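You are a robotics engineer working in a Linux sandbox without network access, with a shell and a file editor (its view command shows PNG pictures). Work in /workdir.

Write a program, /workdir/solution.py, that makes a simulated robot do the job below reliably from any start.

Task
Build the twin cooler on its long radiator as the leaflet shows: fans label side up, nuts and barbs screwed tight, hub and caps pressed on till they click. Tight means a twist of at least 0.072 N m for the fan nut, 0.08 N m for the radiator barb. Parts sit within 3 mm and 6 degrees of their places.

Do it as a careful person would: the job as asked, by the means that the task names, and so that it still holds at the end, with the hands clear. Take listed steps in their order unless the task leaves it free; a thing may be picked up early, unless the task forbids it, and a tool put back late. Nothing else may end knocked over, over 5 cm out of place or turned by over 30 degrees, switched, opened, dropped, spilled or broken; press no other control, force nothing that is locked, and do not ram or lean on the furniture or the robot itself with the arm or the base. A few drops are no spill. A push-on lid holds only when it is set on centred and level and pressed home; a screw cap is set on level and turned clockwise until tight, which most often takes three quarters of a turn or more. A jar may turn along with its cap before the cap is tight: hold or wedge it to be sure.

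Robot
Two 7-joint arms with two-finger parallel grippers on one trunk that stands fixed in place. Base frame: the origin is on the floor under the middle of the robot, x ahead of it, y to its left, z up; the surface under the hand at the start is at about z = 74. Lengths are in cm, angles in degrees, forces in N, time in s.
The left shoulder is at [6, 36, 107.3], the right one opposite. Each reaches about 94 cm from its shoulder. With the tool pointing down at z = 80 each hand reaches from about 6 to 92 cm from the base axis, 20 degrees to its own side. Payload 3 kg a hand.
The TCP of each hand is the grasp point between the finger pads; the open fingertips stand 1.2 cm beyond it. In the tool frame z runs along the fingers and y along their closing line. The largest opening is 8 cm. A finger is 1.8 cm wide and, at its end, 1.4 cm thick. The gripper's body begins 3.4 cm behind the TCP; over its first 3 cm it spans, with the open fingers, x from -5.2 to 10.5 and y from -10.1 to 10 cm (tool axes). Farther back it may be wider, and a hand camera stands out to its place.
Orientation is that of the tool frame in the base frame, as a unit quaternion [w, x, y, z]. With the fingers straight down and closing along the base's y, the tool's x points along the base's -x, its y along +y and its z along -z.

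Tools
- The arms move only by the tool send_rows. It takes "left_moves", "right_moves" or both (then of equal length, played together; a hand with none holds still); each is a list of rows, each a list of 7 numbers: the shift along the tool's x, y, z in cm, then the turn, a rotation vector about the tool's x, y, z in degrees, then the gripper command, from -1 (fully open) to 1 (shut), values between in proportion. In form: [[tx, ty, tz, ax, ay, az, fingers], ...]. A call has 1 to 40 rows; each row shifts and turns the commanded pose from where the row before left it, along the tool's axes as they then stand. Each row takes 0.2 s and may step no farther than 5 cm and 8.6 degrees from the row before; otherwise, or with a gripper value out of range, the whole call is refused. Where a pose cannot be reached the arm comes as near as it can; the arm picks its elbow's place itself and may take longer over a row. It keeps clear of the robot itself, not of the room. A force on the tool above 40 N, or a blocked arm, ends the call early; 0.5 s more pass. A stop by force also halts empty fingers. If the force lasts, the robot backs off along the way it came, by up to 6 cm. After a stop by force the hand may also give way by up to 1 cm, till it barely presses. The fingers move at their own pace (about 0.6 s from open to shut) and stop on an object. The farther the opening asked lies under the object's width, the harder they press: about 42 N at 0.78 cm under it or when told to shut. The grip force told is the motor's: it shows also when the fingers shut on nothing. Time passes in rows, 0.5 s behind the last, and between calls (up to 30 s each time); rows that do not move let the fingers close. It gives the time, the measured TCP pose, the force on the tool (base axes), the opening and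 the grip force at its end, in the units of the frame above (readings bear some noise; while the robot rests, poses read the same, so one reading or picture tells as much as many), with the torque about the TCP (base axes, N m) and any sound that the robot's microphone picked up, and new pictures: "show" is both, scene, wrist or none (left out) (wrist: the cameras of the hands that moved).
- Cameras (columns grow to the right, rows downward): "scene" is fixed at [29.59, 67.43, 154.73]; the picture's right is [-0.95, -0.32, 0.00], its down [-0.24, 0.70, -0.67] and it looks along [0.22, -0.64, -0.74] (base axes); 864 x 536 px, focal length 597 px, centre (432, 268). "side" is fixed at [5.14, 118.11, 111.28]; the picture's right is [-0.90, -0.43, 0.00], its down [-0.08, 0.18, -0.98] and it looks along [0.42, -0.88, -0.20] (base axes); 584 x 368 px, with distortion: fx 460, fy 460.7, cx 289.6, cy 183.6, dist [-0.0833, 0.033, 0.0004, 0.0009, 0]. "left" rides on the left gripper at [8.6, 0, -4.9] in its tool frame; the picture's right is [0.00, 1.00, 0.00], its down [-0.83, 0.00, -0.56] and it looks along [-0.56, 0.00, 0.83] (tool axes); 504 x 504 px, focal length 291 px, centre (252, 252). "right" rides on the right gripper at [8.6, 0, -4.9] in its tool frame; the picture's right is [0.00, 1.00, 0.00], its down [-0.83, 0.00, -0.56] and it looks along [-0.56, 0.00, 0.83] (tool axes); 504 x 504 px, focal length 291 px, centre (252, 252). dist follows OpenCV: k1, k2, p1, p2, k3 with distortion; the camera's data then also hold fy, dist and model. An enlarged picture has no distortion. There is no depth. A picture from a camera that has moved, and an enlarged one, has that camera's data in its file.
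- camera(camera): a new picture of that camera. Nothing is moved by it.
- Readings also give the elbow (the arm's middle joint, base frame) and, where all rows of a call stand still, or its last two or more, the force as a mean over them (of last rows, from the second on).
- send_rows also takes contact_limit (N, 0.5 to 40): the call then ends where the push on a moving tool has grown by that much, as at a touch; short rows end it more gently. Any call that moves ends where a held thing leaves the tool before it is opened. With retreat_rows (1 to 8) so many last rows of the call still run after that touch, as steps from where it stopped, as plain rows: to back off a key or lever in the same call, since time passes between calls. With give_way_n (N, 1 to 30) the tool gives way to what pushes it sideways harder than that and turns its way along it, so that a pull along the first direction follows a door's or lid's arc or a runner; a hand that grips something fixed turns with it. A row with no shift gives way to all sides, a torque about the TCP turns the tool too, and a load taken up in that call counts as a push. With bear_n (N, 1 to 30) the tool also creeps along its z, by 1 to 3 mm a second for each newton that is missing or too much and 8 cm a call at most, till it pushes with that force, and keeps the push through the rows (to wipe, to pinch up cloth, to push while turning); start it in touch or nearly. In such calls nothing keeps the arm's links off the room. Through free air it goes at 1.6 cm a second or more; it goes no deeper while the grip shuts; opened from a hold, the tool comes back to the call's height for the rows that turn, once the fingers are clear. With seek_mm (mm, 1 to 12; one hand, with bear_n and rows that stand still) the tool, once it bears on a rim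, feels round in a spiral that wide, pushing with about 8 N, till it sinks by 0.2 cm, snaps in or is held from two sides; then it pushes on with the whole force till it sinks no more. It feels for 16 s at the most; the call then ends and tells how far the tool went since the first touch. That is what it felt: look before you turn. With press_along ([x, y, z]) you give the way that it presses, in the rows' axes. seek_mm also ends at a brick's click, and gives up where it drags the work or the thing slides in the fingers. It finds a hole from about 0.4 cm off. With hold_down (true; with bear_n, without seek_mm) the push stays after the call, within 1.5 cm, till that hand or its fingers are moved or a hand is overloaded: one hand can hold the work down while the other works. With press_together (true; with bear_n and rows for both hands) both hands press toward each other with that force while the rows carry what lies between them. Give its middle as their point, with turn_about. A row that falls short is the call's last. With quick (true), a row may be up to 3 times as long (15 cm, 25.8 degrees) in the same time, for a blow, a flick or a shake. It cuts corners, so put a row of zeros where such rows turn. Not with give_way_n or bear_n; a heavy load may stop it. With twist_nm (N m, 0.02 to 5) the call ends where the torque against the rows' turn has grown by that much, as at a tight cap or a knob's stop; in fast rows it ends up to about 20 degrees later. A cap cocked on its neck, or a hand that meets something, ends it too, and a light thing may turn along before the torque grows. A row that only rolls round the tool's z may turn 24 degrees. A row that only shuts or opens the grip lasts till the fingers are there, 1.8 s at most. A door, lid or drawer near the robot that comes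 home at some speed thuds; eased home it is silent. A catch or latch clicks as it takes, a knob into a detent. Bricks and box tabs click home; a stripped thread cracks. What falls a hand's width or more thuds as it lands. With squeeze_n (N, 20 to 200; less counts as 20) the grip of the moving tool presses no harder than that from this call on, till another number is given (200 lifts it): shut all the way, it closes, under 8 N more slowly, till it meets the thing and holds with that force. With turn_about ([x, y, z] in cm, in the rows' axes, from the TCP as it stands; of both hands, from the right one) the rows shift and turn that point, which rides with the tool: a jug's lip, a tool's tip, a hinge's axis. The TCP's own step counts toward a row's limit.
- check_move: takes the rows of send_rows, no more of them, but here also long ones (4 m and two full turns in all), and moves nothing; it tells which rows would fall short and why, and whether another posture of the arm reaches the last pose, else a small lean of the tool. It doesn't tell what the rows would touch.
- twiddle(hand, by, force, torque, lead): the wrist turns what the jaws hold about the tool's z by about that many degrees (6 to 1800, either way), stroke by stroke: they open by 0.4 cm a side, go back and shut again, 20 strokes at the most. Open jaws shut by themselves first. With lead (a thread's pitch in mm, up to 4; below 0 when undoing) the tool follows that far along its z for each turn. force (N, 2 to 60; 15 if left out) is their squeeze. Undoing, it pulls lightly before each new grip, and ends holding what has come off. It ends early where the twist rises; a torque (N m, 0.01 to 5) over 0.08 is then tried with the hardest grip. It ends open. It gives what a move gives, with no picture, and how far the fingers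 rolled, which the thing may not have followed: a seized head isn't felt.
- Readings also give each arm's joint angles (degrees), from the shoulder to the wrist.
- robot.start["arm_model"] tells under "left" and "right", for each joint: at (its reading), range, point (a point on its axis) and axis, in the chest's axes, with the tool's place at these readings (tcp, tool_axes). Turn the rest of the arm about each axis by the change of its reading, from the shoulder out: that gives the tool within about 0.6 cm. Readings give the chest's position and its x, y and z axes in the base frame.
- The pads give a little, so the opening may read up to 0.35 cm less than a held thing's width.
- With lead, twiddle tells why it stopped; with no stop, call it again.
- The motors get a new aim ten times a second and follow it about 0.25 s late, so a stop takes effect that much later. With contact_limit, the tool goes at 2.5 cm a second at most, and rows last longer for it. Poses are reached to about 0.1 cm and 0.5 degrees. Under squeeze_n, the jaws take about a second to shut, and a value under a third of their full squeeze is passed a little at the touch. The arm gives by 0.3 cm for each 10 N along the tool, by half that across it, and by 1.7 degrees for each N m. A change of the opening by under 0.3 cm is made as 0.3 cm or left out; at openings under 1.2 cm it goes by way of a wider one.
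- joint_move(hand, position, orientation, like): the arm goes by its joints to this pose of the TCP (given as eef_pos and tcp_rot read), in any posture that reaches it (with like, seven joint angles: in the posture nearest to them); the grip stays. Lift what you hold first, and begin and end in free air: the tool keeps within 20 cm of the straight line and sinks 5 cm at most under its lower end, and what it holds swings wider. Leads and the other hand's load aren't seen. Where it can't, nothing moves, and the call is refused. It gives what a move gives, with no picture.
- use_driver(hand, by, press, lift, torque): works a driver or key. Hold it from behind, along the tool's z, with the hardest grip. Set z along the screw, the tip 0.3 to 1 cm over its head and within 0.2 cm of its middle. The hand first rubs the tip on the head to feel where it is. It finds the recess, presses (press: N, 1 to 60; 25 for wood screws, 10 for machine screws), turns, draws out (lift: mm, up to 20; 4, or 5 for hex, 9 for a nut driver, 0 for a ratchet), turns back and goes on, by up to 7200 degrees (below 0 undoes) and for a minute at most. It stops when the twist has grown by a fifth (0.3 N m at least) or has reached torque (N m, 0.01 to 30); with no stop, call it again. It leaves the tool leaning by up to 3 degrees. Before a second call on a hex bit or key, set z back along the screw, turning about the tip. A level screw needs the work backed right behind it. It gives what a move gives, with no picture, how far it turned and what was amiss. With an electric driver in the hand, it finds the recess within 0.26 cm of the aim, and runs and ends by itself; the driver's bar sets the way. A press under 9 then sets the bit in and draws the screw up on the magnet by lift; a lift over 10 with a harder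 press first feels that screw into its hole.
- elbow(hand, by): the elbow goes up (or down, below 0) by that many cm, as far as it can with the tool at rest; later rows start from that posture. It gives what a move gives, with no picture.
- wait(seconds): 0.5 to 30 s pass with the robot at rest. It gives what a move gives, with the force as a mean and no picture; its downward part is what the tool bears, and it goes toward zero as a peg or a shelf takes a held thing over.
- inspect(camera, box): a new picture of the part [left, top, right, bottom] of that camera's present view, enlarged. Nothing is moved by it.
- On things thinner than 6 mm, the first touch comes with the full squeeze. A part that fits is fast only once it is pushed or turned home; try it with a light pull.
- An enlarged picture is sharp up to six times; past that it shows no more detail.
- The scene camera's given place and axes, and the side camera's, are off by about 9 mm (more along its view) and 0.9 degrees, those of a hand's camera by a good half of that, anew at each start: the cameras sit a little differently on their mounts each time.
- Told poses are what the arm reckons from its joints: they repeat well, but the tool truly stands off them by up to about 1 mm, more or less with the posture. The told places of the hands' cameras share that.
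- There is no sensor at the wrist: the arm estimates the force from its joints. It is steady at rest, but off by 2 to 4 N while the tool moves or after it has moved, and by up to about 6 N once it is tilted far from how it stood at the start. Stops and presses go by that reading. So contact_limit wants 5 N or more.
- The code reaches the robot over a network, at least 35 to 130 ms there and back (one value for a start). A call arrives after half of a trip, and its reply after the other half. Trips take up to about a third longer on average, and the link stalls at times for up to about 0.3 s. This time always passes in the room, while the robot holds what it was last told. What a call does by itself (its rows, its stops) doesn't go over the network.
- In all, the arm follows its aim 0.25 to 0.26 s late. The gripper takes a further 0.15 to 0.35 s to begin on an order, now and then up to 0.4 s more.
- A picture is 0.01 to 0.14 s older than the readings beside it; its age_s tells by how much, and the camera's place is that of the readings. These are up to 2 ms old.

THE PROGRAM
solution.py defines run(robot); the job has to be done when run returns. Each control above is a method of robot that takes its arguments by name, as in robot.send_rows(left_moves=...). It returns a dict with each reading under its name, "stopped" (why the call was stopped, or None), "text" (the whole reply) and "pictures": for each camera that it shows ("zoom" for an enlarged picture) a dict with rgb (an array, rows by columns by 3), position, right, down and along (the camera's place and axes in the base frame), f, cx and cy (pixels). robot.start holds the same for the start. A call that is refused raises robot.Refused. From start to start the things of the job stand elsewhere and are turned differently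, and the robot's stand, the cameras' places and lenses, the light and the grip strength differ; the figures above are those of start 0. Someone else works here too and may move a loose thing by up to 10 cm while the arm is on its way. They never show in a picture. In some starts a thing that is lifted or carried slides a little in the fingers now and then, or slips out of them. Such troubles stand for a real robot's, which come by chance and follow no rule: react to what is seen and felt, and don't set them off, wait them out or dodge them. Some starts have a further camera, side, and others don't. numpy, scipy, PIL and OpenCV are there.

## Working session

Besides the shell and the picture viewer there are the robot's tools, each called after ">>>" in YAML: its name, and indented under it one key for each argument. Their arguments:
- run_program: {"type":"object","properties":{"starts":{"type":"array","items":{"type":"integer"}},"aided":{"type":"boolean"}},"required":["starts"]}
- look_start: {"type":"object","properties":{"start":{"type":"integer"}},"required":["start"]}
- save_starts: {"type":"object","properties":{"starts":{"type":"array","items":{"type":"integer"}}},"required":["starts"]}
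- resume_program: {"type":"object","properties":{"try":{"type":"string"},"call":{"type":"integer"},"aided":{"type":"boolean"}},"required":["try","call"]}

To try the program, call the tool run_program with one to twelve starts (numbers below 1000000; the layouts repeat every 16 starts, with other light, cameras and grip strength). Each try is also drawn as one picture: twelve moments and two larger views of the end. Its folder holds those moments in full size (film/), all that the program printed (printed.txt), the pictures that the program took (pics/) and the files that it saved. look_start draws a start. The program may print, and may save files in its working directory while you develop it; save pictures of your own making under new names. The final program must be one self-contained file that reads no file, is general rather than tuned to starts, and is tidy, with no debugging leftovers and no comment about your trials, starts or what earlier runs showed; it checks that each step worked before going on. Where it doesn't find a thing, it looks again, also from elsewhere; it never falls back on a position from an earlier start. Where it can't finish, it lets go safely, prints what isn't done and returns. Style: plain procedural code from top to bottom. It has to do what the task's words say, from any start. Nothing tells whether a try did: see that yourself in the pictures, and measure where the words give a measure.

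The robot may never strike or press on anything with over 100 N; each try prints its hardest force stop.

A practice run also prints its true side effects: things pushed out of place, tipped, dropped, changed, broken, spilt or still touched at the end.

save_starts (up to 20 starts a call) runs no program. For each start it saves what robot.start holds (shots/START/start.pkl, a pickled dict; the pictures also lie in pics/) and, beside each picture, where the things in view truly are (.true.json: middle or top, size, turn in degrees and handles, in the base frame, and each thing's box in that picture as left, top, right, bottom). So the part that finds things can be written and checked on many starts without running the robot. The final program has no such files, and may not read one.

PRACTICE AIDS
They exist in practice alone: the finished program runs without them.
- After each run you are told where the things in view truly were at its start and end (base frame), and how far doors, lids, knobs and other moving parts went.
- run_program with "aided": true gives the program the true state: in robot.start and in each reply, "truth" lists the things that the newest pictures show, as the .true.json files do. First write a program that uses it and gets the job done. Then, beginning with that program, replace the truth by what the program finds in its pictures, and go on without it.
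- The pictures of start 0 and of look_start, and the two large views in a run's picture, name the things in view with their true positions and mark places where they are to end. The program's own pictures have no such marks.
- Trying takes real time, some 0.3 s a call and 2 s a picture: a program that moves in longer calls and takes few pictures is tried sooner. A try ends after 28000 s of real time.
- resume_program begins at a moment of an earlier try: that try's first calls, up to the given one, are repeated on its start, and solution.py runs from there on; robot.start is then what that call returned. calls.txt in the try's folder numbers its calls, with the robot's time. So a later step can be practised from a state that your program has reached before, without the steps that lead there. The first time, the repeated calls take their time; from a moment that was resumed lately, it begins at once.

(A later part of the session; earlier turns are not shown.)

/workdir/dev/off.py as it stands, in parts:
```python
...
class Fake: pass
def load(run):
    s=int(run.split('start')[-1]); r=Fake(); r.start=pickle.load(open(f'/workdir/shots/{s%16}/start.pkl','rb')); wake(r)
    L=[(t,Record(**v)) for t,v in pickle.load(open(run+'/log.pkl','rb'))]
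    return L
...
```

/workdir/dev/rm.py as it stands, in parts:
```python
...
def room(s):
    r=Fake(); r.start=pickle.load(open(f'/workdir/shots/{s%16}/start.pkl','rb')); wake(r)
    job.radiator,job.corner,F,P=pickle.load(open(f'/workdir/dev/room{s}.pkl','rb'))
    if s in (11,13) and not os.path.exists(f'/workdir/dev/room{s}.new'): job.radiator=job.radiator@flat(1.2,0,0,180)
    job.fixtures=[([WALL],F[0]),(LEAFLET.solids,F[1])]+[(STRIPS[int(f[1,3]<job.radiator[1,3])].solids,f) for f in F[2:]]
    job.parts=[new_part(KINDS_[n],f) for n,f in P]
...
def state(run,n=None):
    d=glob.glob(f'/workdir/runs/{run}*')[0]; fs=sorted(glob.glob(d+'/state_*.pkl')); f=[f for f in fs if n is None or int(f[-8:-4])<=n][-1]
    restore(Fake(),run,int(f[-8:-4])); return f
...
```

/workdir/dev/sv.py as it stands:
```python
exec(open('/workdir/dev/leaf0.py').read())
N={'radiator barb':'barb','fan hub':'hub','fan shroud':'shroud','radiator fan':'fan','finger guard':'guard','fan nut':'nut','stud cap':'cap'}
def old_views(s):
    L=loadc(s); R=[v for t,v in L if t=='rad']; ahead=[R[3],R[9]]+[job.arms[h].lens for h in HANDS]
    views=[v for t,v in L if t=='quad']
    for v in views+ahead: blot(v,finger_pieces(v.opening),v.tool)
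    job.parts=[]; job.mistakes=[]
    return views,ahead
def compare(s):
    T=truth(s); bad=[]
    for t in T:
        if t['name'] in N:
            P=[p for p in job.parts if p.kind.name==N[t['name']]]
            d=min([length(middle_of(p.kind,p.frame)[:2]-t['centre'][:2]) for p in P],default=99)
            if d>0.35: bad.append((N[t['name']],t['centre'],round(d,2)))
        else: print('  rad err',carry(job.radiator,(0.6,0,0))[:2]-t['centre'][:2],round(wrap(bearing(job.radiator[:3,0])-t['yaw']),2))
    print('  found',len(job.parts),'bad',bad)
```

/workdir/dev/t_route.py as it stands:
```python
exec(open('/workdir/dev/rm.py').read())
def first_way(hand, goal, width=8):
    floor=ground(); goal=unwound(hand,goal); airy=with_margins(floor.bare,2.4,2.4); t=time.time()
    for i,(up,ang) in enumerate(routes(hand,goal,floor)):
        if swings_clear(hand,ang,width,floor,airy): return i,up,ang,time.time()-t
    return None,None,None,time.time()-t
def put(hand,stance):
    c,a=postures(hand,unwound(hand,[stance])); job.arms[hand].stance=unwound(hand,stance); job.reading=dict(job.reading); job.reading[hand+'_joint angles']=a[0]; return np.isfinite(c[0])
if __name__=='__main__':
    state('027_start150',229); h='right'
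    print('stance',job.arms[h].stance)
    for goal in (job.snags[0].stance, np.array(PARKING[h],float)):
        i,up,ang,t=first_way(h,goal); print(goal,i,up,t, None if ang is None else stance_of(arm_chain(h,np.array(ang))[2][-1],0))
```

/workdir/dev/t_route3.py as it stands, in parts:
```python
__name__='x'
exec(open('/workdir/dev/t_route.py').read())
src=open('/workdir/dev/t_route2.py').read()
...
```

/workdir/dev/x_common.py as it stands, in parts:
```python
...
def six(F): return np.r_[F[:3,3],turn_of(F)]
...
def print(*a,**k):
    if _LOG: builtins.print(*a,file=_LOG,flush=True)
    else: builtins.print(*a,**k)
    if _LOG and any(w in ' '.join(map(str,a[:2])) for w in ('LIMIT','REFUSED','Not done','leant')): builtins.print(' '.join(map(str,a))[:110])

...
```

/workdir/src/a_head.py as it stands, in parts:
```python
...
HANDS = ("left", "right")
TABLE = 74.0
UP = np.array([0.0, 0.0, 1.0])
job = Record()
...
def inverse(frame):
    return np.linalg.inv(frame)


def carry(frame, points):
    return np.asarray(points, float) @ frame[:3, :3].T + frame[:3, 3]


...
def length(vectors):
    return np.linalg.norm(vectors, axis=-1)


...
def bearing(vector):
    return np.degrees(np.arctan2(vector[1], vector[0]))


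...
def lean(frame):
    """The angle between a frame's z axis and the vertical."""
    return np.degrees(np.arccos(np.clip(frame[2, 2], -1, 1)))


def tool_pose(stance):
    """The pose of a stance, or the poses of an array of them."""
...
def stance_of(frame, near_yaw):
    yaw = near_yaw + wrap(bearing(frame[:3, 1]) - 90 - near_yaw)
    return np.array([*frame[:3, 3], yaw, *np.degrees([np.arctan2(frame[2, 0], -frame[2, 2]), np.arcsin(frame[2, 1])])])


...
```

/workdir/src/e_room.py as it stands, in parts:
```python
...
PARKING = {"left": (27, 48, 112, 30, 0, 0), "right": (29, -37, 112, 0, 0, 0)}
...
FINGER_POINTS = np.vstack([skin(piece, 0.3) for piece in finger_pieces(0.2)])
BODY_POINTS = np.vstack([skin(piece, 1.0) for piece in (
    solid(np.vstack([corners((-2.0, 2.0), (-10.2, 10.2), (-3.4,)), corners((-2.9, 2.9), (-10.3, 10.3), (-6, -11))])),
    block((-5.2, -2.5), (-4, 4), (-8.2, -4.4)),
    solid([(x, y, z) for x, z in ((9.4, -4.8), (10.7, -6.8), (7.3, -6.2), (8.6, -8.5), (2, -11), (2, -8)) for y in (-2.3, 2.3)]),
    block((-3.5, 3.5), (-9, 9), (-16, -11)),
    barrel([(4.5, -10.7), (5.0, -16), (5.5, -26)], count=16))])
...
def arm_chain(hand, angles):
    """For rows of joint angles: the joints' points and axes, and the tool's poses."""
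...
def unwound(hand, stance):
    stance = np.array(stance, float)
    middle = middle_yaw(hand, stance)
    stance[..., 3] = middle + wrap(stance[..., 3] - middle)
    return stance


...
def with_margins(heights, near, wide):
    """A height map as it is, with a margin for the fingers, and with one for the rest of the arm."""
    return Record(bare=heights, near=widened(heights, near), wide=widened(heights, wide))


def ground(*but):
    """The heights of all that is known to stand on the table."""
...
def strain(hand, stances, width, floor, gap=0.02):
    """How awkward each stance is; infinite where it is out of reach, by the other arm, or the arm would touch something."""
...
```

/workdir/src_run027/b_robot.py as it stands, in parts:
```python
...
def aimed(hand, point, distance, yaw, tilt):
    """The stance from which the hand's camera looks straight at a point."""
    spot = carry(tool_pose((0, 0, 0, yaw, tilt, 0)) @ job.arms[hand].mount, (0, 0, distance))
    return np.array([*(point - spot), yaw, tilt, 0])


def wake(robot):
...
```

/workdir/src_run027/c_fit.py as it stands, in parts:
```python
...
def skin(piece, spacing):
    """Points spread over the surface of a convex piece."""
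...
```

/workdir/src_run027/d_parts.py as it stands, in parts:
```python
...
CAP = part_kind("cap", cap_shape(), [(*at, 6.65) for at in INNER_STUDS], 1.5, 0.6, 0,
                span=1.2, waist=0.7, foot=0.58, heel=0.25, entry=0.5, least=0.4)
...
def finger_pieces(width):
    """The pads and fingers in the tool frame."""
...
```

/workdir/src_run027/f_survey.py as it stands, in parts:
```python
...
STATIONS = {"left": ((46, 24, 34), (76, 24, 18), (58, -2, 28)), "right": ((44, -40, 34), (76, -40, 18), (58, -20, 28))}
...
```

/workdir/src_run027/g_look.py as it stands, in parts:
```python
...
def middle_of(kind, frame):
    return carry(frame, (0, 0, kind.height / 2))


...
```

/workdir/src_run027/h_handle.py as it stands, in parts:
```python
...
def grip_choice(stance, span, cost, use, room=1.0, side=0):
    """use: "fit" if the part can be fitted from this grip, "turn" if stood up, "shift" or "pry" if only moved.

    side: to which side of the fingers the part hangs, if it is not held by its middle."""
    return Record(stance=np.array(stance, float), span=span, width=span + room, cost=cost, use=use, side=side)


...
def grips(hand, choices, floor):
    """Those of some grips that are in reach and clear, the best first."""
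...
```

```bash
cd /workdir; cat > dev/t_route4.py <<'EOF'
__name__='x'
exec(open('/workdir/dev/t_route.py').read())
for s in range(16):
    r=Fake(); r.start=pickle.load(open(f'/workdir/shots/{s}/start.pkl','rb')); wake(r); out=[]
    def go(h,g):
        i,up,ang,t=first_way(h,g); st=job.arms[h].stance
        if i is None: out.append(f'{h[0]}NONE')
        else:
            end=stance_of(arm_chain(h,np.array(ang))[2][-1],0)
            out.append(f'{h[0]}{i}:{len(ang)}'+(f' up{(up-st)[:3].round(1).tolist()}' if length((up-st)[:3])>0.1 else '')+(f' end{(end-g)[:3].round(1).tolist()}' if length((end-g)[:3])>0.3 else ''))
        put(h,g)
    go('right',np.array(PARKING['right'],float))
    for h in HANDS:
        for x,y,tilt in STATIONS[h]: go(h,aimed(h,np.array([x,y,TABLE]),42,0,tilt))
        for y in (y+10,y-8): go(h,np.array([40,y,113,0,-6,0.0]))
        go(h,np.array(PARKING[h],float))
    print(s,' | '.join(out))
print([aimed(h,np.array([x,y,TABLE]),42,0,tilt) for h in HANDS for x,y,tilt in STATIONS[h]])
EOF
python3 dev/t_route4.py
```

```text
0 r0:2 | l1:3 up[-3.0, 0.0, 0.0] | l0:2 | l0:2 | l0:2 | l0:2 | l0:2 | r0:2 | r0:2 | r0:2 | r0:2 | r0:2 | r0:2
1 r0:2 | l1:3 up[-5.0, 0.0, 0.0] | l0:2 | l0:2 | l0:2 | l0:2 | l0:2 | r0:2 | r0:2 | r0:2 | r0:2 | r0:2 | r0:2
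2 r0:2 | l1:3 | l0:2 | l0:2 | l0:2 | l0:2 | l0:2 | r0:2 | r0:2 | r0:2 | r0:2 | r0:2 | r0:2
3 r0:2 | l14:2 up[0.0, 0.0, 7.2] end[0.0, 0.0, 1.4] | l0:2 | l0:2 | l0:2 | l0:2 | l0:2 | r0:2 | r0:2 | r0:2 | r0:2 | r0:2 | r0:2
4 r0:2 | l14:2 up[0.0, 0.0, 8.0] end[-0.0, -0.0, 1.4] | l0:2 | l0:2 | l0:2 | l0:2 | l0:2 | r0:2 | r0:2 | r0:2 | r0:2 | r0:2 | r0:2
5 r0:2 | l1:3 up[-5.0, 0.0, 0.0] | l0:2 | l0:2 | l0:2 | l0:2 | l0:2 | r0:2 | r0:2 | r0:2 | r0:2 | r0:2 | r0:2
6 r0:2 | l14:2 up[0.0, 0.0, 7.3] end[0.0, 0.0, 1.4] | l0:2 | l0:2 | l0:2 | l0:2 | l0:2 | r0:2 | r0:2 | r0:2 | r0:2 | r0:2 | r0:2
7 r0:2 | l14:2 up[0.0, 0.0, 9.1] end[-0.0, -0.0, 1.4] | l0:2 | l0:2 | l0:2 | l0:2 | l0:2 | r0:2 | r0:2 | r0:2 | r0:2 | r0:2 | r0:2
8 r0:2 | l0:2 | l0:2 | l0:2 | l0:2 | l0:2 | l0:2 | r0:2 | r0:2 | r0:2 | r0:2 | r0:2 | r0:2
9 r0:2 up[-3.0, 0.0, 0.0] | l1:3 | l0:2 | l0:2 | l0:2 | l0:2 | l0:2 | r0:2 | r0:2 | r0:2 | r0:2 | r0:2 | r0:2
10 r0:2 | l0:2 | l0:2 | l0:2 | l0:2 | l0:2 | l0:2 | r0:2 | r0:2 | r0:2 | r0:2 | r0:2 | r0:2
11 r14:2 up[0.0, 0.0, 7.8] | l14:2 up[0.0, 0.0, 6.5] end[0.0, -0.0, 1.4] | l0:2 | l0:2 | l0:2 | l0:2 | l0:2 | r0:2 | r0:2 | r0:2 | r0:2 | r0:2 | r0:2
12 r0:2 | l0:2 | l0:2 | l0:2 | l0:2 | l0:2 | l0:2 | r0:2 | r0:2 | r0:2 | r0:2 | r0:2 | r0:2
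13 r0:2 | l14:2 up[0.0, 0.0, 8.2] end[0.0, -0.0, 1.4] | l0:2 | l0:2 | l0:2 | l0:2 | l0:2 | r0:2 | r0:2 | r0:2 | r0:2 | r0:2 | r0:2
14 r0:2 up[-7.0, 0.0, 0.0] | l1:3 up[-5.0, 0.0, 0.0] | l0:2 | l0:2 | l0:2 | l0:2 | l0:2 | r0:2 | r0:2 | r0:2 | r0:2 | r0:2 | r0:2
15 r0:2 | l0:2 | l0:2 | l0:2 | l0:2 | l0:2 | l0:2 | r0:2 | r0:2 | r0:2 | r0:2 | r0:2 | r0:2
[array([ 50.253,  24.   , 107.189,   0.   ,  34.   ,   0.   ]), array([ 70.94 ,  24.   , 107.076,   0.   ,  18.   ,   0.   ]), array([ 58.76 ,  -2.   , 107.452,   0.   ,  28.   ,   0.   ]), array([ 48.253, -40.   , 107.189,   0.   ,  34.   ,   0.   ]), array([ 70.94 , -40.   , 107.076,   0.   ,  18.   ,   0.   ]), array([ 58.76 , -20.   , 107.452,   0.   ,  28.   ,   0.   ])]
```

```bash
cd /workdir; cat dev/t13b.py; python3 dev/plan.py 13; ls shots/13 shots/13/* | head -30; ls -d runs/*start13* runs/*start141* runs/*start29* 2>/dev/null
```

```text
exec(open('/workdir/dev/rm.py').read())
room(13); h='right'
cap=[p for p in job.parts if p.kind is CAP and p.frame[0,3]>88][0]; job.parts=[cap]; m=middle_of(CAP,cap.frame)
Lf=job.fixtures[1][1]; toB=inverse(Lf@SLOPE)
def board_dist(P):
    q=carry(toB,P); d=np.stack([np.maximum(0,np.maximum(0.3-q[...,0],q[...,0]-31.2)),np.maximum(0,np.abs(q[...,1])-21),np.maximum(0,np.abs(q[...,2]+0.15)-0.15)],-1)
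    return length(d)
BP=BODY_POINTS; rng=np.random.default_rng(0)
def ev(X):
    st=np.c_[np.zeros((len(X),3)),X[:,:3]]; sp=X[:,3:]; T=tool_pose(st)[:,:3,:3]; st[:,:3]=m-(T@sp[...,None])[...,0]
    span=np.ptp(T[:,:,1]@carry(cap.frame,CAP.hull).T,axis=1); w=span+0.8+2*np.abs(sp[:,1]); F=tool_pose(st)
    low=(spread_fingers(w)@F[:,2,:3,None])[...,0].min(1)+F[:,2,3]-TABLE
    P=BP@F[:,:3,:3].transpose(0,2,1)+F[:,None,:3,3]; cam=P[...,2].min(1)-TABLE; d=board_dist(P)
    c,ang=postures(h,unwound(h,st)); s=d.min(1)+10*np.minimum(0,low-0.05)+3*np.minimum(0,cam-0.4)-np.where(np.isfinite(c),0,50)-5*np.maximum(0,w-8)
    return s,st,ang,c,d,low,span

import sys
solidp=len(sys.argv)>1
if solidp:
    _bd=board_dist
    def board_dist(P):
        q=carry(inverse(Lf),P); n=carry(toB,P)[...,2]
        return length(np.stack([np.maximum(0,n),np.maximum(0,np.abs(q[...,1])-21),np.maximum(0,q[...,0]-16.5)],-1))-0.2*(np.abs(q[...,1])<21)*(n<0)*(q[...,0]<16.5)
BP=BODY_POINTS[::2]
_ev=ev
def ev(X):
    s,st,ang,c,d,low,span=_ev(X); F=tool_pose(st); w=span+0.8+2*np.abs(X[:,4])
    FP=spread_fingers(w); z=(FP@F[:,2,:3,None])[...,0]+F[:,2,3,None]-TABLE
    hi=np.maximum(np.where(FP[...,1]>0,z,9).min(1),np.where(FP[...,1]<0,z,9).min(1))
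    P=FP@F[:,:3,:3].transpose(0,2,1)+F[:,None,:3,3]
    pts,_,_=arm_chain(h,ang); far=length(F[:,:3,3]-21.5*F[:,:3,2]-shoulder(h))
    return s-5*np.maximum(0,hi-0.65)-np.where(np.isfinite(c),0,far-75)-3*np.maximum(0,1-board_dist(P).min(1)),st,ang,c,d,low,span
for yaw in range(-120,221,30):
  for tilt in (-25,25,50):
    x=np.array([yaw,tilt,0,0,0,0.8],float)
    for it in range(22):
        X=np.clip(x+rng.normal(0,1,(120,6))*[12,8,4,.3,1.5,.2]*0.88**it,(yaw-25,-60,-16,-0.55,-3,0.3),(yaw+25,72,16,0.55,3,1.3)); X[0]=x
        s,st,ang,c,d,low,span=ev(X); i=s.argmax(); x=X[i]
    if s[i]>0.2: print(round(s[i],2),st[i].round(1),x[3:].round(2),ang[i].round(0),round(c[i],1),'near',BP[d[i].argmin()].round(1),'low %.2f span %.2f'%(low[i],span[i]))
start 13  barb rl:rs2/0.2 r:rs2/1.9;  hub rl:lt1/1.2;  shroud l-l+r+r-:rf0/0.4 l+r+r-l-:lf0/0.5;  fan lr:lf0/0.2 lr:rf0/0.6;  guard lr:rf0/3.3 lr:rs1/1.2;  nut rl:lf0/0.8 lr:lt2/0.6 rl:lt2/0.4 r:lt2/1.4;  cap lr:rt1/2.2 lr:rs2/0.2 lr:rs2/1.0 lr:NONE[ 91. -26.];5
shots/13/start.pkl

shots/13:
pics
start.pkl

shots/13/pics:
000_left.json
000_left.png
000_left.true.json
000_right.json
000_right.png
000_right.true.json
000_scene.json
000_scene.png
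000_scene.true.json
000_side.json
000_side.png
000_side.true.json
runs/007_start13
runs/024_start130
runs/024_start131
runs/024_start132
runs/024_start133
runs/024_start135
runs/024_start137
runs/024_start138
runs/024_start139
runs/024_start141
runs/025_start139
runs/026_start139
```

```bash
cd /workdir; cat src/d_parts.py
```

```text
# ---------------------------------------------------------------- the parts, each with its origin under its middle

HOLES = [(x, y) for x in (-5.25, 5.25) for y in (-5.25, 5.25)]
OUTER_STUDS = [(x, y) for x in (-11.25, 11.25) for y in (-5.25, 5.25)]
INNER_STUDS = [(x, y) for x in (-0.75, 0.75) for y in (-5.25, 5.25)]
PORTS = [(14.4, y) for y in (-2.6, 2.6)]
PINS = [(-13.5, y) for y in (-2.7, 2.7)]
STUD_TOP, PORT_TOP, PIN_TOP = 7.33, 3.67, 3.8
DIAGONALS = (45, 135, 225, 315)
FAN_RINGS = ((5.685, 2.5, 1), (1.995, 2.45, -1), (1.487, 2.545, 1), (1.117, 2.545, -1), (0.92, 2.545, 1))


def radiator_shape(body=1, tubes=False):
    solids = [block(xs, (-6, 6), (0.04, 3), 0.39, sign=body) for xs in ((12.2, 15.8), (-14.6, -12.2))]
    solids += [block((-12.2, 12.2), ys, (0, 2.98), 0.05, sign=body) for ys in ((4.7, 6), (-6, -4.7))]
    solids += [block((-12.2, 12.2), (-5, 5), (0.3, 2.6), sign=None)]
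    for paint, at in enumerate(OUTER_STUDS + INNER_STUDS, 1):
        solids += [barrel([(0.175, 3), (0.175, 6.5)], at, 16, paint=paint),
                   barrel([(0.2, 6.5), (0.2, 7.23), (0.1, STUD_TOP)], at, 16, paint=paint)]
    solids += [barrel([(1.03, 3), (1.03, PORT_TOP)], at, paint=9) for at in PORTS]
    solids += [barrel([(0.175, 3), (0.175, 3.65), (0.09, PIN_TOP)], at, 16, paint=10) for at in PINS]
    sides = [(0.09 + 0.94 * tube + 0.104 * side, side) for tube in range(-4, 5) for side in (-1, 1) if tubes]
    return shape(solids, [line_mark((-11.8, y, 2.81), (11.8, y, 2.81), (0, side, 0), -1) for y, side in sides])


def plate(height):
    return solid(np.vstack([hoop(0.73, z, np.sign(at) * 5.215) for at in HOLES for z in (0, height)]))


def spoke(angle, inner, outer, z, aside=0.0, sign=0):
    across = heading(angle + 90) * (1 if aside >= 0 else -1)
    return line_mark(*[heading(angle) * radius + across * abs(aside) + UP * z for radius in (inner, outer)], across, sign)


def shroud_shape():
    return shape([plate(1.0)], [ring_mark(0.25, 1.0, at, 1) for at in HOLES] + [ring_mark(5.7, 1.0)])


def fan_shape():
    return shape([plate(2.5)], [ring_mark(0.21, 2.5, at, 1) for at in HOLES]
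                 + [ring_mark(radius, z, sign=sign) for radius, z, sign in FAN_RINGS]
                 + [spoke(angle, 2.3, 5.3, 2.49, aside, -1) for angle in DIAGONALS for aside in (-0.2, 0.2)])


def guard_shape():
    marks = [side for radius in (2.2, 3.055, 3.91, 4.765, 5.615) for side in wire(ring_mark(radius, 0.4), 0.082)]
    marks += [side for angle in DIAGONALS for side in wire(spoke(angle, 1.5, 6.7, 0.21), 0.07)]
    return shape([barrel([(1.39, 0.2), (1.39, 1.35), (1.25, 1.5)], sign=1)]
                 + [barrel([(0.57, 0), (0.57, 0.15)], at, paint=1) for at in HOLES],
                 marks + [ring_mark(0.26, 0.15, at) for at in HOLES])


def barb_shape():
    return shape([barrel([(0.65, 0), (0.65, 0.45)], paint=1),
                  barrel([(0.95, 0.45), (1.0, 0.5), (1.0, 1.48), (0.95, 1.53)], paint=2),
                  barrel([(0.6, 1.53), (0.6, 1.95)], paint=3),
                  barrel([(0.675, 1.95), (0.6, 2.35)], paint=3),
                  barrel([(0.675, 2.35), (0.56, 2.85)], paint=3)], [ring_mark(0.45, 2.85, sign=1)])


def hub_shape():
    return shape([block((-0.79, 0.79), (-2.19, 2.19), (0, 1.98), 0.1, sign=-1)]
                 + [barrel([(0.59, 0), (0.59, 0.38)], (0, y), sign=-1) for y in (-2.7, 2.7)], tone="yellow")


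def nut_shape():
    return shape([barrel([(0.59, 0), (0.59, 0.5)], sign=1),
                  barrel([(0.85, 0.5), (0.9, 0.55), (0.9, 1.55), (0.85, 1.6)], sign=1)], [ring_mark(0.27, 1.6)])


def cap_shape():
    return shape([barrel([(0.555, 0), (0.595, 0.04), (0.595, 1.3), (0.39, 1.5)], sign=-1)], tone="red")


def part_kind(name, form, seats, height, radius, period, more=(), cover=None, **measures):
    """radius: half its width, as it lies on its side. period: the turn after which it looks the same, 0 if round.

    more: pieces that take up room but hide nothing. cover: the pieces that it is made of, if not its shape's.
    span: its width where it is gripped, and waist: the height of that place. foot: how far above its base the
    finger tips stay when it is fitted, and heel: when it is stood up. face: the height of its holes' upper rims.
    entry: how high over its seat it may bear once it has found it. least: the score from which a fit is a sighting."""
    bulk = [*(cover or form.solids), *more]
    hull = solid(np.vstack([piece.points for piece in [*form.solids, *more]]))
    return Record(name=name, form=form, seats=[flat(*at) for at in seats], count=len(seats), height=height, radius=radius,
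                  period=period, bulk=bulk, hull=hull.points, skin=skin(hull, 1.2), cover=cover or form.solids, **measures)


def shroud_walls():
    """The shroud's ring as twelve convex pieces."""
    walls = []
    for first in range(0, 360, 30):
        rays = np.array([heading(first + turn) for turn in (0, 15, 30)])
        rim = np.vstack([5.65 * rays[::2], 6.0 * rays / np.abs(rays).max(1, keepdims=True)])
        walls.append(solid(np.vstack([rim, rim + UP])))
    return walls


RADIATOR = part_kind("radiator", radiator_shape(), [], 3.0, 6.0, 360)
TUBED_RADIATOR, FITTINGS = radiator_shape(tubes=True), radiator_shape(body=None)
BARB = part_kind("barb", barb_shape(), [(*at, 3.22) for at in PORTS], 2.85, 1.0, 0,
                 span=2.0, waist=1.0, foot=0.55, heel=0.35, entry=0.58, least=0.25, pitch=0.13, turns=3.0)
HUB = part_kind("hub", hub_shape(), [(-13.5, 0, 3.0)], 2.0, 0.8, 180,
                span=1.6, waist=1.2, foot=0.5, heel=0.78, entry=0.5, least=0.4)
SHROUD = part_kind("shroud", shroud_shape(), [(x, 0, 3.0) for x in (-6, 6)], 1.0, 6.0, 90, cover=shroud_walls(),
                   span=0.25, foot=0.15, face=1.0, entry=0.3, least=0.4)
FAN = part_kind("fan", fan_shape(), [(x, 0, 4.0) for x in (-6, 6)], 2.5, 6.0, 90,
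                span=4.0, foot=1.5, face=2.5, entry=0.3, least=0.4)
GUARD = part_kind("guard", guard_shape(), [(x, 0, 6.5) for x in (-6, 6)], 1.5, 6.0, 90, [barrel([(5.7, 0.3), (5.7, 0.49)])],
                  span=2.8, foot=0.62, face=0.15, entry=0.3, least=0.3)
NUT = part_kind("nut", nut_shape(), [(*at, 6.65) for at in OUTER_STUDS], 1.6, 0.9, 0,
                span=1.8, waist=1.05, foot=0.6, heel=0.3, entry=0.58, least=0.4, pitch=0.07, turns=6.0)
CAP = part_kind("cap", cap_shape(), [(*at, 6.65) for at in INNER_STUDS], 1.5, 0.6, 0,
                span=1.2, waist=0.7, foot=0.58, heel=0.25, entry=0.5, least=0.4)

# How each kind shows from high up: its look, the height of that, and the rings round its middle that have it or lack it.
SIGNS = {"fan": ("blue", 1.8, [(2.2, 5.4, 1.5), (6.2, 7, -1)]), "shroud": ("grey", 1.0, [(4.4, 5.2, -1), (5.7, 6.05, 1)]),
         "guard": ("dark", 1.3, [(0, 1.3, 1), (1.8, 3, -1)]), "hub": ("yellow", 1.2, [(0, 1.1, 1), (3.4, 4, -1)]),
         "cap": ("red", 0.7, [(0, 0.6, 1), (1.4, 1.8, -0.5)]), "nut": ("dark", 1.0, [(0, 0.8, 1), (1.5, 2, -1)]),
         "barb": ("glitter", 1.2, [(0, 1.1, 1.5), (2.2, 2.8, -1)])}

SLOPE = pose(turn=(0, -58, 0))


def leaflet_shape():
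    """The leaning board with its ruled lines, and the foot behind it."""
    lines = [((1.6, y, 0), (27.9, y, 0), (0, 1, 0)) for y in (-20.3, 0, 20.3)]
    lines += [((10.3, y, 0), (27.9, y, 0), (0, 1, 0)) for y in (-10.15, 10.15)]
    lines += [((x, -20.3, 0), (x, 20.3, 0), (1, 0, 0)) for x in (1.6, 10.3, 19.1, 27.9)]
    board = carry(SLOPE, corners((0.3, 31.2), (-21, 21), (0,)))
    return shape([solid(np.vstack([board, board * [1, 1, 0]]), sign=None)],
                 [side for line in lines for side in wire(line_mark(*carry(SLOPE, line)), 0.15)])


def strip_shape(cups):
    return shape([block((-14.5, 14.5), (-1.8, 1.8), (0, 0.4), sign=-1)]
                 + [barrel([(0.18, 0.4), (0.18, 0.95)], (x, 0), 8, sign=None) for x in (-9.3, -5.1, -0.9, 3.3)]
                 + [barrel([(1.1, 0.4), (1.1, 1.15)], (x, 0), 16, sign=None) for x in cups], tone="yellow")


LEAFLET = leaflet_shape()
STRIPS = strip_shape(cups=()), strip_shape(cups=(8.0, 12.5))
WALL = block((-40, 90), (-20, -2.2), (0, 90))
UNSEEN = block((50, 120), (-90, 80), (TABLE, TABLE + 28))

PAD_EDGES = (((0.682, 0.1, 1.169), (0.692, 0.88, 1.18), (0, 0, 1)),
             ((0.867, 0.94, 0.85), (0.875, 0.936, -0.42), (0, 1, 0)),
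             ((0.75, 0.798, -0.526), (-0.8, 0.796, -0.528), (0, 1, 0)),
             ((-0.896, 0.1, -0.468), (-0.908, 0.72, -0.479), (-1, 0, 0)))


def pads_shape(view):
    """The dark pads' edges in the tool's axes, from the camera's drawn place."""
    marks = []
    for mirror in np.array([(1, 1, 1), (1, -1, 1)]):
        for *ends, across in PAD_EDGES:
            ends = (np.array(ends) + [0, view.opening / 2, 0]) * mirror - DRAWN_MOUNT[:3, 3]
            marks.append(line_mark(*ends, across * mirror, 1))
    return shape([], marks)


def finger_pieces(width):
    """The pads and fingers in the tool frame."""
    pieces = []
    for side in (-1, 1):
        def section(half, inner, outer, z):
            return corners((-half, half), (side * (width / 2 + inner), side * (width / 2 + outer)), (z,))
        pieces.append(solid(np.vstack([section(0.93, -0.03, 1.45, -0.53), section(0.93, -0.03, 1.45, 1.0),
                                       section(0.75, -0.03, 1.45, 1.22)]), sign=None))
        pieces.append(solid(np.vstack([section(0.95, 0.75, 1.6, -0.5), section(1.1, 1.6, 2.7, -2.3)]), sign=None))
        pieces.append(solid(np.vstack([section(1.1, 1.4, 2.7, -2.3), section(1.15, -0.1, 2.7, -4.0)]), sign=None))
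    return pieces
```

```bash
cd /workdir; python3 - <<'EOF'
from PIL import Image
a=Image.open('shots/13/pics/000_scene.png'); print(a.size)
a.resize((1296,804)).save('pics/a.png')
EOF
timeout 500 python3 dev/t13b.py solid; ls runs/024_start141 | head -40
```

```text
(864, 536)
1.22 [  90.3  -26.2   75.7 -118.7   50.4   -1.1] [-0.33 -0.41  1.3 ] [ 0. 84.  0. 36. 62. 51. 82.] 4.4 near [ 9.6 -2.3 -5.1] low 0.25 span 1.75
1.3 [  90.3  -26.1   75.8 -118.1   51.9   -0.1] [-0.54 -0.42  1.3 ] [ 0. 84. -0. 36. 64. 51. 79.] 4.3 near [ 9.6 -2.3 -5.1] low 0.46 span 1.74
1.1 [  89.8  -25.9   75.8 -115.    52.2    0. ] [-0.55  0.2   1.3 ] [ 0. 84.  0. 36. 63. 53. 77.] 4.4 near [ 9.6 -2.3 -5.1] low 0.48 span 1.73
0.45 [ 90.3 -26.5  75.5 235.   48.6  -0.6] [-0.01 -0.66  1.3 ] [ 2. 79. -0. 46. 64. 42. 82.] 3.1 near [ 1.2 -9.2 -3.4] low 0.05 span 1.77
0.51 [ 90.4 -26.4  75.6 235.   48.6  -3.3] [-0.28 -0.7   1.3 ] [ 1. 81. -0. 42. 62. 45. 86.] 3.6 near [ 2.1 -8.3 -3.8] low 0.06 span 1.77
calls.txt
film
film.png
log.txt
pics
printed.txt
solution.py
state_0000.pkl
state_0170.pkl
state_0291.pkl
state_0359.pkl
state_0406.pkl
state_0449.pkl
state_0491.pkl
state_0539.pkl
state_0589.pkl
state_0666.pkl
state_0745.pkl
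state_0812.pkl
state_0909.pkl
survey_0056.pkl
v0064_1study.jpg
v0064_2study.jpg
v0068_3hover.jpg
v0073_4grip.jpg
v0080_5grip.jpg
v0093_6study.jpg
v0093_7study.jpg
v0097_8hover.jpg
v0102_9grip.jpg
v0108_0grip.jpg
v0121_1study.jpg
v0121_2study.jpg
v0126_3hover.jpg
v0131_4grip.jpg
v0135_5grip.jpg
v0140_6radiator.jpg
v0142_7grip.jpg
v0147_8radiator.jpg
v0180_0study.jpg
```

View /workdir/pics/a.png

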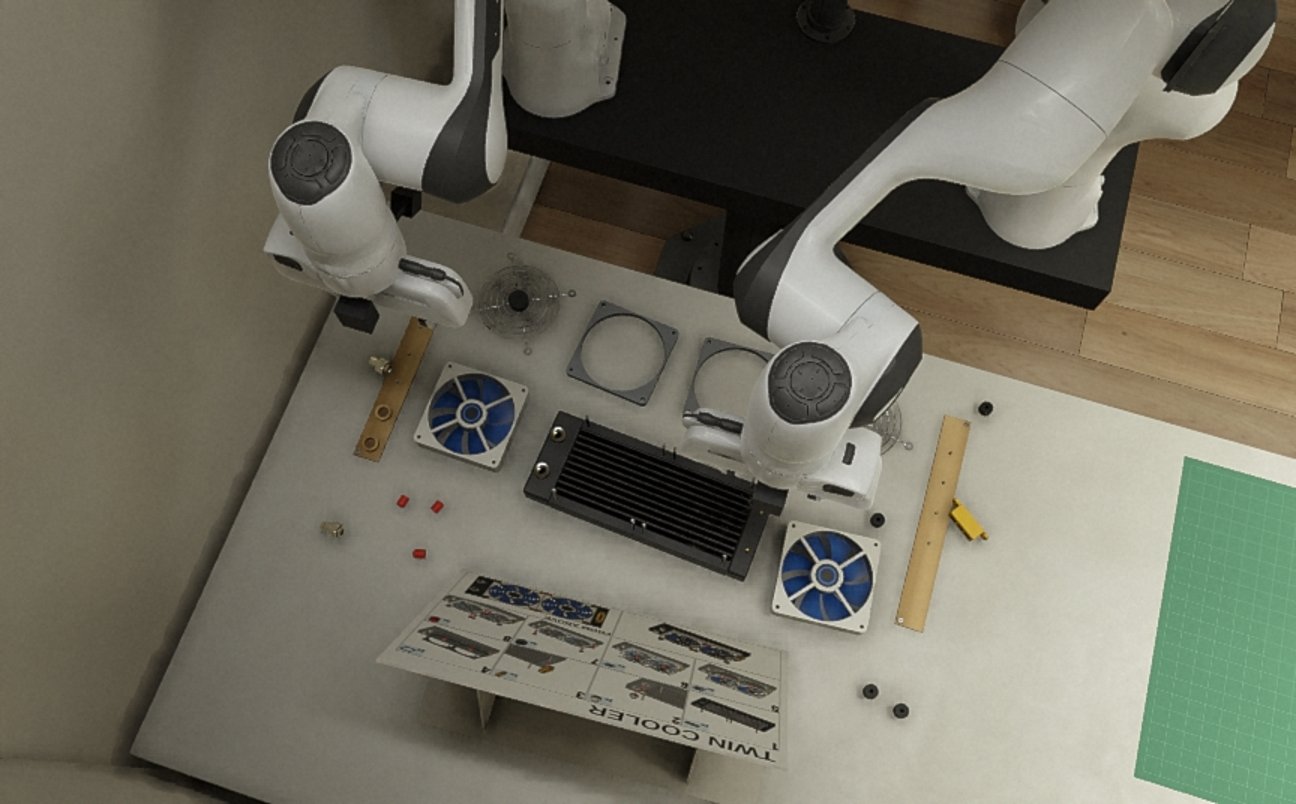

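```bash
cd /workdir; cat > dev/t13c.py <<'EOF'
exec(open('/workdir/dev/rm.py').read())
def dense(kind,frame,count,zr,tr):
    dice=np.random.default_rng(0)
    stances = dice.uniform((0, 0, 0, 0, tr[0], 0), (0, 0, 0, 360, tr[1], 0), (count, 6))
    spots = dice.uniform((-0.55, 0, zr[0]), (0.55, 0, zr[1]), (count, 3))
    turns = tool_pose(stances)[:, :3, :3]
    stances[:, :3] = middle_of(kind, frame) - (turns @ spots[..., None])[..., 0]
    spans = np.ptp(turns[:, :, 1] @ carry(frame, kind.hull).T, axis=1)
    return [grip_choice(s,sp,c,'pry',0.9) for s,sp,c in zip(stances,spans,np.abs(spots).sum(1))],spots
for src in ('room','run'):
    if src=='room': room(13)
    else: state('024_start141')
    cap=[p for p in job.parts if p.kind is CAP and p.frame is not None and p.frame[0,3]>88][0]
    print(src,middle_of(CAP,cap.frame),lean(cap.frame),bearing(cap.frame[:3,2]),'in leaflet',carry(inverse(job.fixtures[1][1]),middle_of(CAP,cap.frame)),len(BODY_POINTS),len(FINGER_POINTS))
    ch,sp=dense(CAP,cap.frame,60000,(0.7,1.1),(-45,62))
    for m in (0.8,0.6,0.4,0.2):
        fl=with_margins(ground(cap).bare,0.2,m); t=time.time()
        for h in HANDS:
            g=grips(h,ch,fl); print(m,h,len(g),[(x.stance.round(1).tolist(),round(x.cost,1),round(x.span,2)) for x in g[:2]],round(time.time()-t,1))
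print(job.arms['right'].model.range)
EOF
timeout 560 python3 dev/t13c.py
```

```text
room [ 90.271 -25.332  74.594] 89.99774325778016 109.4784803481234 in leaflet [ 10.86  -24.294   0.733] 3522 2482
0.8 left 0 [] 0.1
0.8 right 0 [] 0.7
0.6 left 0 [] 0.1
0.6 right 0 [] 0.7
0.4 left 0 [] 0.1
0.4 right 0 [] 0.8
0.2 left 0 [] 0.1
0.2 right 2 [([89.9, -25.9, 75.4, -122.6, 47.4, 0.0], np.float64(4.6), np.float64(1.76)), ([89.9, -26.0, 75.4, -118.7, 47.9, 0.0], np.float64(5.4), np.float64(1.75))] 0.9
run [ 90.465 -24.957  74.595] 90.0 112.32320781442247 in leaflet [ 11.718 -23.815   0.391] 3522 2482
0.8 left 0 [] 0.1
0.8 right 0 [] 0.6
0.6 left 0 [] 0.1
0.6 right 0 [] 0.6
0.4 left 0 [] 0.1
0.4 right 0 [] 0.7
0.2 left 0 [] 0.1
0.2 right 0 [] 0.7
[[-164.  164.]
 [ -99.   99.]
 [-164.  164.]
 [   6.  174.]
 [-164.  164.]
 [ -33.  179.]
 [-209.  119.]]
```

```bash
cd /workdir; cat > dev/t13c.py <<'EOF'
exec(open('/workdir/dev/rm.py').read())
def dense(kind,frame,z):
    S=np.array(list(product(range(0, 360, 2), range(-44, 63, 2), [0], (-0.55, 0, 0.55), [0], [z])),float)
    stances=np.c_[np.zeros((len(S),3)),S[:,:3]]; spots=S[:,3:]
    turns = tool_pose(stances)[:, :3, :3]
    stances[:, :3] = middle_of(kind, frame) - (turns @ spots[..., None])[..., 0]
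    spans = np.ptp(turns[:, :, 1] @ carry(frame, kind.hull).T, axis=1)
    return [grip_choice(s,sp,c,'pry',0.9) for s,sp,c in zip(stances,spans,np.abs(spots).sum(1))],spots
for src in ('room','run'):
    if src=='room': room(13)
    else: state('024_start141')
    cap=[p for p in job.parts if p.kind is CAP and p.frame is not None and p.frame[0,3]>88][0]
    print(src,six(job.fixtures[1][1]))
    for z in (1.0,1.15):
      ch,sp=dense(CAP,cap.frame,z)
      for m in (0.8,0.6,0.4,0.2,0):
        fl=with_margins(ground(cap).bare,0.2,m); t=time.time(); h='right'
        g=grips(h,ch,fl); print(z,m,h,len(g),[(x.stance.round(1).tolist(),round(float(x.cost),1)) for x in g[:2]],round(time.time()-t,1))
EOF
timeout 560 python3 dev/t13c.py; grep -h "leaflet" runs/024_start141/log.txt runs/007_start13/*.txt | head; python3 - <<'EOF'
import json
for c in ('scene','side'):
    for t in json.load(open(f'/workdir/shots/13/pics/000_{c}.true.json')):
        if 'leaf' in str(t).lower() or 'cap' in str(t): print(c,t)
EOF
```

```text
room [77.931 -1.756 73.825 -0.017 -0.144  3.545]
1.0 0.8 right 0 [] 0.3
1.0 0.6 right 0 [] 0.3
1.0 0.4 right 1 [([90.1, -25.7, 75.7, -118.0, 50.0, 0.0], 6.0)] 0.3
1.0 0.2 right 3 [([90.1, -25.7, 75.7, -122.0, 50.0, 0.0], 5.1), ([90.1, -25.7, 75.7, -120.0, 50.0, 0.0], 5.5)] 0.4
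1.0 0 right 6 [([90.1, -25.7, 75.7, -122.0, 50.0, 0.0], 5.1), ([90.1, -25.7, 75.7, -122.0, 48.0, 0.0], 5.1)] 0.4
1.15 0.8 right 0 [] 0.3
1.15 0.6 right 0 [] 0.3
1.15 0.4 right 2 [([90.0, -25.8, 75.8, -120.0, 50.0, 0.0], 5.5), ([90.0, -25.8, 75.8, -118.0, 50.0, 0.0], 6.0)] 0.4
1.15 0.2 right 3 [([90.0, -25.8, 75.8, -122.0, 50.0, 0.0], 5.1), ([90.0, -25.8, 75.8, -120.0, 50.0, 0.0], 5.5)] 0.4
1.15 0 right 7 [([90.0, -25.7, 75.8, -124.0, 48.0, 0.0], 4.8), ([90.0, -25.8, 75.8, -122.0, 50.0, 0.0], 5.1)] 0.5
run [77.276 -1.924 74.16  -0.047 -0.115  3.598]
1.0 0.8 right 0 [] 0.3
1.0 0.6 right 0 [] 0.3
1.0 0.4 right 0 [] 0.3
1.0 0.2 right 0 [] 0.4
1.0 0 right 0 [] 0.4
1.15 0.8 right 0 [] 0.3
1.15 0.6 right 0 [] 0.3
1.15 0.4 right 0 [] 0.3
1.15 0.2 right 0 [] 0.4
1.15 0 right 0 [] 0.4
[56] leaflet 0.234 [77.545 -4.496 73.926  0.     0.     3.   ] [77.276 -1.924 74.16  -0.047 -0.115  3.598]
```

```bash
cd /workdir; cat > dev/t13d.py <<'EOF'
exec(open('/workdir/dev/rm.py').read())
def nudges(kind, frame, width, count=20000):
    dice=np.random.default_rng(0)
    stances=dice.uniform((0,0,0,0,-35,-40),(0,0,0,360,60,40),(count,6)); ways=dice.uniform(0,360,count)
    dirs=np.c_[np.cos(np.radians(ways)),np.sin(np.radians(ways)),0*ways]; side=np.cross(UP,dirs)
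    P=np.vstack([skin(p,0.45) for p in finger_pieces(width)[::3]])
    hull=carry(frame,kind.hull); m=middle_of(kind,frame)
    Q=P@tool_pose(stances)[:,:3,:3].transpose(0,2,1)
    z=hull[:,2].min()+0.15-Q[...,2].min(1); H=Q[...,2]+z[:,None]
    low=H<m[2]; below=H<hull[:,2].max()+0.1
    a=(Q@dirs[...,None])[...,0]; b=(Q@side[...,None])[...,0]
    front=np.where(below,a,-99).max(1)
    mid=(np.where(low,b,0).sum(1))/low.sum(1); breadth=np.where(low,b,-99).max(1)-np.where(low,b,99).min(1)
    back=(dirs@(hull-m).T).min(1)
    stances[:,:3]=m+dirs*(back-front-0.45)[:,None]-side*mid[:,None]; stances[:,2]=z
    return stances,dirs,ways,breadth,front-np.where(low,a,-99).max(1)
for src in ('room','run'):
    if src=='room': room(13)
    else: state('024_start141')
    cap=[p for p in job.parts if p.kind is CAP and p.frame is not None and p.frame[0,3]>88][0]; h='right'
    st,dirs,ways,br,ov=nudges(CAP,cap.frame,0.2); st=unwound(h,st)
    for m in (0.8,0.4):
        fl=with_margins(ground().bare,0.2,m); t=time.time()
        c=strain(h,st,0.2,fl); g=np.flatnonzero(np.isfinite(c))
        c2=strain(h,st[g]+np.c_[4*dirs[g],np.zeros((len(g),3))],0.2,ground(cap))
        print(src,m,len(g),np.isfinite(c2).sum(),round(time.time()-t,1))
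        for i,k in zip(g,c2):
            if np.isfinite(k): print('   ',st[i].round(1),'way',round(ways[i]),'c %.1f %.1f'%(c[i],k),'breadth %.1f over %.1f'%(br[i],ov[i]))
EOF
timeout 560 python3 dev/t13d.py | head -80
```

```text
room 0.8 14 0 0.3
room 0.4 20 0 0.3
run 0.8 6 0 0.3
run 0.4 12 0 0.3
```

```bash
cd /workdir; sed -i 's/if np.isfinite(k): print/print/' dev/t13d.py; sed -i 's/count=20000/count=60000/' dev/t13d.py; timeout 560 python3 dev/t13d.py | awk 'NR<400' | cut -c1-130 | awk '/room 0.4/{exit} {print}' | sort -k9 -n | head -60
```

```text
    [ 88.5 -27.4  76.  115.1 -16.4 -23. ] way 45 c 2.8 inf breadth 1.8 over 1.6
room 0.8 38 0 0.8
    [ 87.5 -26.2  76.   98.1 -26.8 -18.1] way 17 c 2.2 inf breadth 1.2 over 1.8
    [ 87.5 -26.3  76.  102.  -25.2 -21.3] way 19 c 1.9 inf breadth 1.2 over 1.8
    [  87.5  -26.6   75.6 -104.2   45.8    2.1] way 21 c 3.6 inf breadth 2.5 over 0.3
    [ 87.8 -26.8  76.   90.2 -29.3 -18.8] way 25 c 1.6 inf breadth 1.4 over 1.7
    [ 87.7 -26.9  76.  106.5 -27.4 -20.8] way 29 c 3.2 inf breadth 1.2 over 1.8
    [  87.5  -26.4   75.9 -128.1   40.6  -15.8] way 30 c 3.0 inf breadth 1.7 over 0.7
    [ 87.8 -27.   75.9  89.3 -26.4 -11.6] way 31 c 2.7 inf breadth 1.8 over 1.3
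    [ 87.9 -27.1  75.9  81.1 -26.6 -12.9] way 32 c 1.7 inf breadth 1.9 over 1.3
    [ 88.  -27.1  76.   93.6 -22.  -17.3] way 33 c 1.9 inf breadth 1.7 over 1.5
    [  88.   -27.3   75.7 -101.9   45.1    6.5] way 36 c 3.7 inf breadth 2.8 over 0.3
    [ 87.8 -27.4  75.8  99.4 -14.7 -11.8] way 37 c 3.0 inf breadth 2.2 over 1.6
    [ 88.4 -27.3  76.   87.3 -25.6 -18.7] way 38 c 1.6 inf breadth 1.5 over 1.5
    [ 88.3 -27.2  76.  107.  -18.6 -22.2] way 39 c 2.2 inf breadth 1.8 over 1.6
    [  88.   -27.4   75.6 -120.8   46.4   -3.8] way 40 c 2.0 inf breadth 3.1 over 0.6
    [ 87.9 -26.8  75.9  50.  -28.3  13.3] way 41 c 4.0 inf breadth 1.9 over 0.6
    [ 88.3 -27.5  76.  108.1 -20.3 -20.5] way 42 c 2.9 inf breadth 1.5 over 1.6
    [ 88.4 -27.5  75.9  74.8 -27.2 -12.9] way 42 c 1.5 inf breadth 2.1 over 1.3
    [  87.8  -27.2   75.8 -118.3   43.8  -10.2] way 43 c 3.6 inf breadth 2.5 over 0.7
    [ 88.4 -28.   75.8  94.7 -13.2 -13.7] way 48 c 2.5 inf breadth 2.2 over 1.9
    [  88.4  -27.5   75.7 -125.8   46.9   -5.3] way 50 c 1.9 inf breadth 3.1 over 0.6
    [ 88.8 -27.8  75.9  77.8 -32.  -12.3] way 51 c 2.4 inf breadth 2.0 over 1.2
    [ 88.9 -27.9  75.9  85.9 -13.6 -17.1] way 51 c 1.6 inf breadth 2.1 over 1.2
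    [  88.4  -27.7   75.6 -114.4   42.8   -0.7] way 52 c 3.0 inf breadth 3.2 over 0.6
    [ 88.8 -28.2  75.7  90.5  -6.  -12.6] way 53 c 2.8 inf breadth 2.6 over 1.2
    [ 89.  -28.   75.9 101.2 -11.1 -18.5] way 55 c 2.2 inf breadth 2.0 over 1.5
    [ 89.  -28.   75.9  93.8 -23.3 -14.8] way 56 c 3.9 inf breadth 1.8 over 1.5
    [  88.4  -27.3   75.8 -125.7   38.1  -11.1] way 58 c 3.8 inf breadth 2.3 over 0.8
    [  88.9  -27.8   75.6 -115.    41.9   -3.1] way 61 c 4.1 inf breadth 3.1 over 0.7
    [ 89.5 -28.2  75.9 104.2 -13.4 -18.1] way 65 c 3.7 inf breadth 1.9 over 1.3
    [  89.   -28.2   75.6 -128.5   42.1   -1.7] way 68 c 1.8 inf breadth 3.2 over 0.8
    [ 89.9 -28.2  75.9  83.4 -16.2 -15.1] way 68 c 3.0 inf breadth 2.0 over 0.7
    [ 89.9 -28.1  75.9  66.4 -25.7 -14.3] way 70 c 2.0 inf breadth 1.6 over 0.6
    [ 90.  -28.   75.9  76.9 -23.2 -14.9] way 71 c 2.7 inf breadth 1.7 over 0.7
    [  89.3  -28.1   75.7 -127.4   35.    -6.4] way 73 c 3.9 inf breadth 3.2 over 0.9
    [ 90.3 -28.   75.9  82.  -14.8 -14.9] way 75 c 3.7 inf breadth 1.8 over 0.3
    [ 90.6 -28.1  75.9 111.1  -6.2 -21.2] way 83 c 3.8 inf breadth 1.9 over 0.8
    [ 91.1 -27.8  76.   93.6 -11.9 -20.9] way 91 c 3.8 inf breadth 1.3 over 0.1
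```

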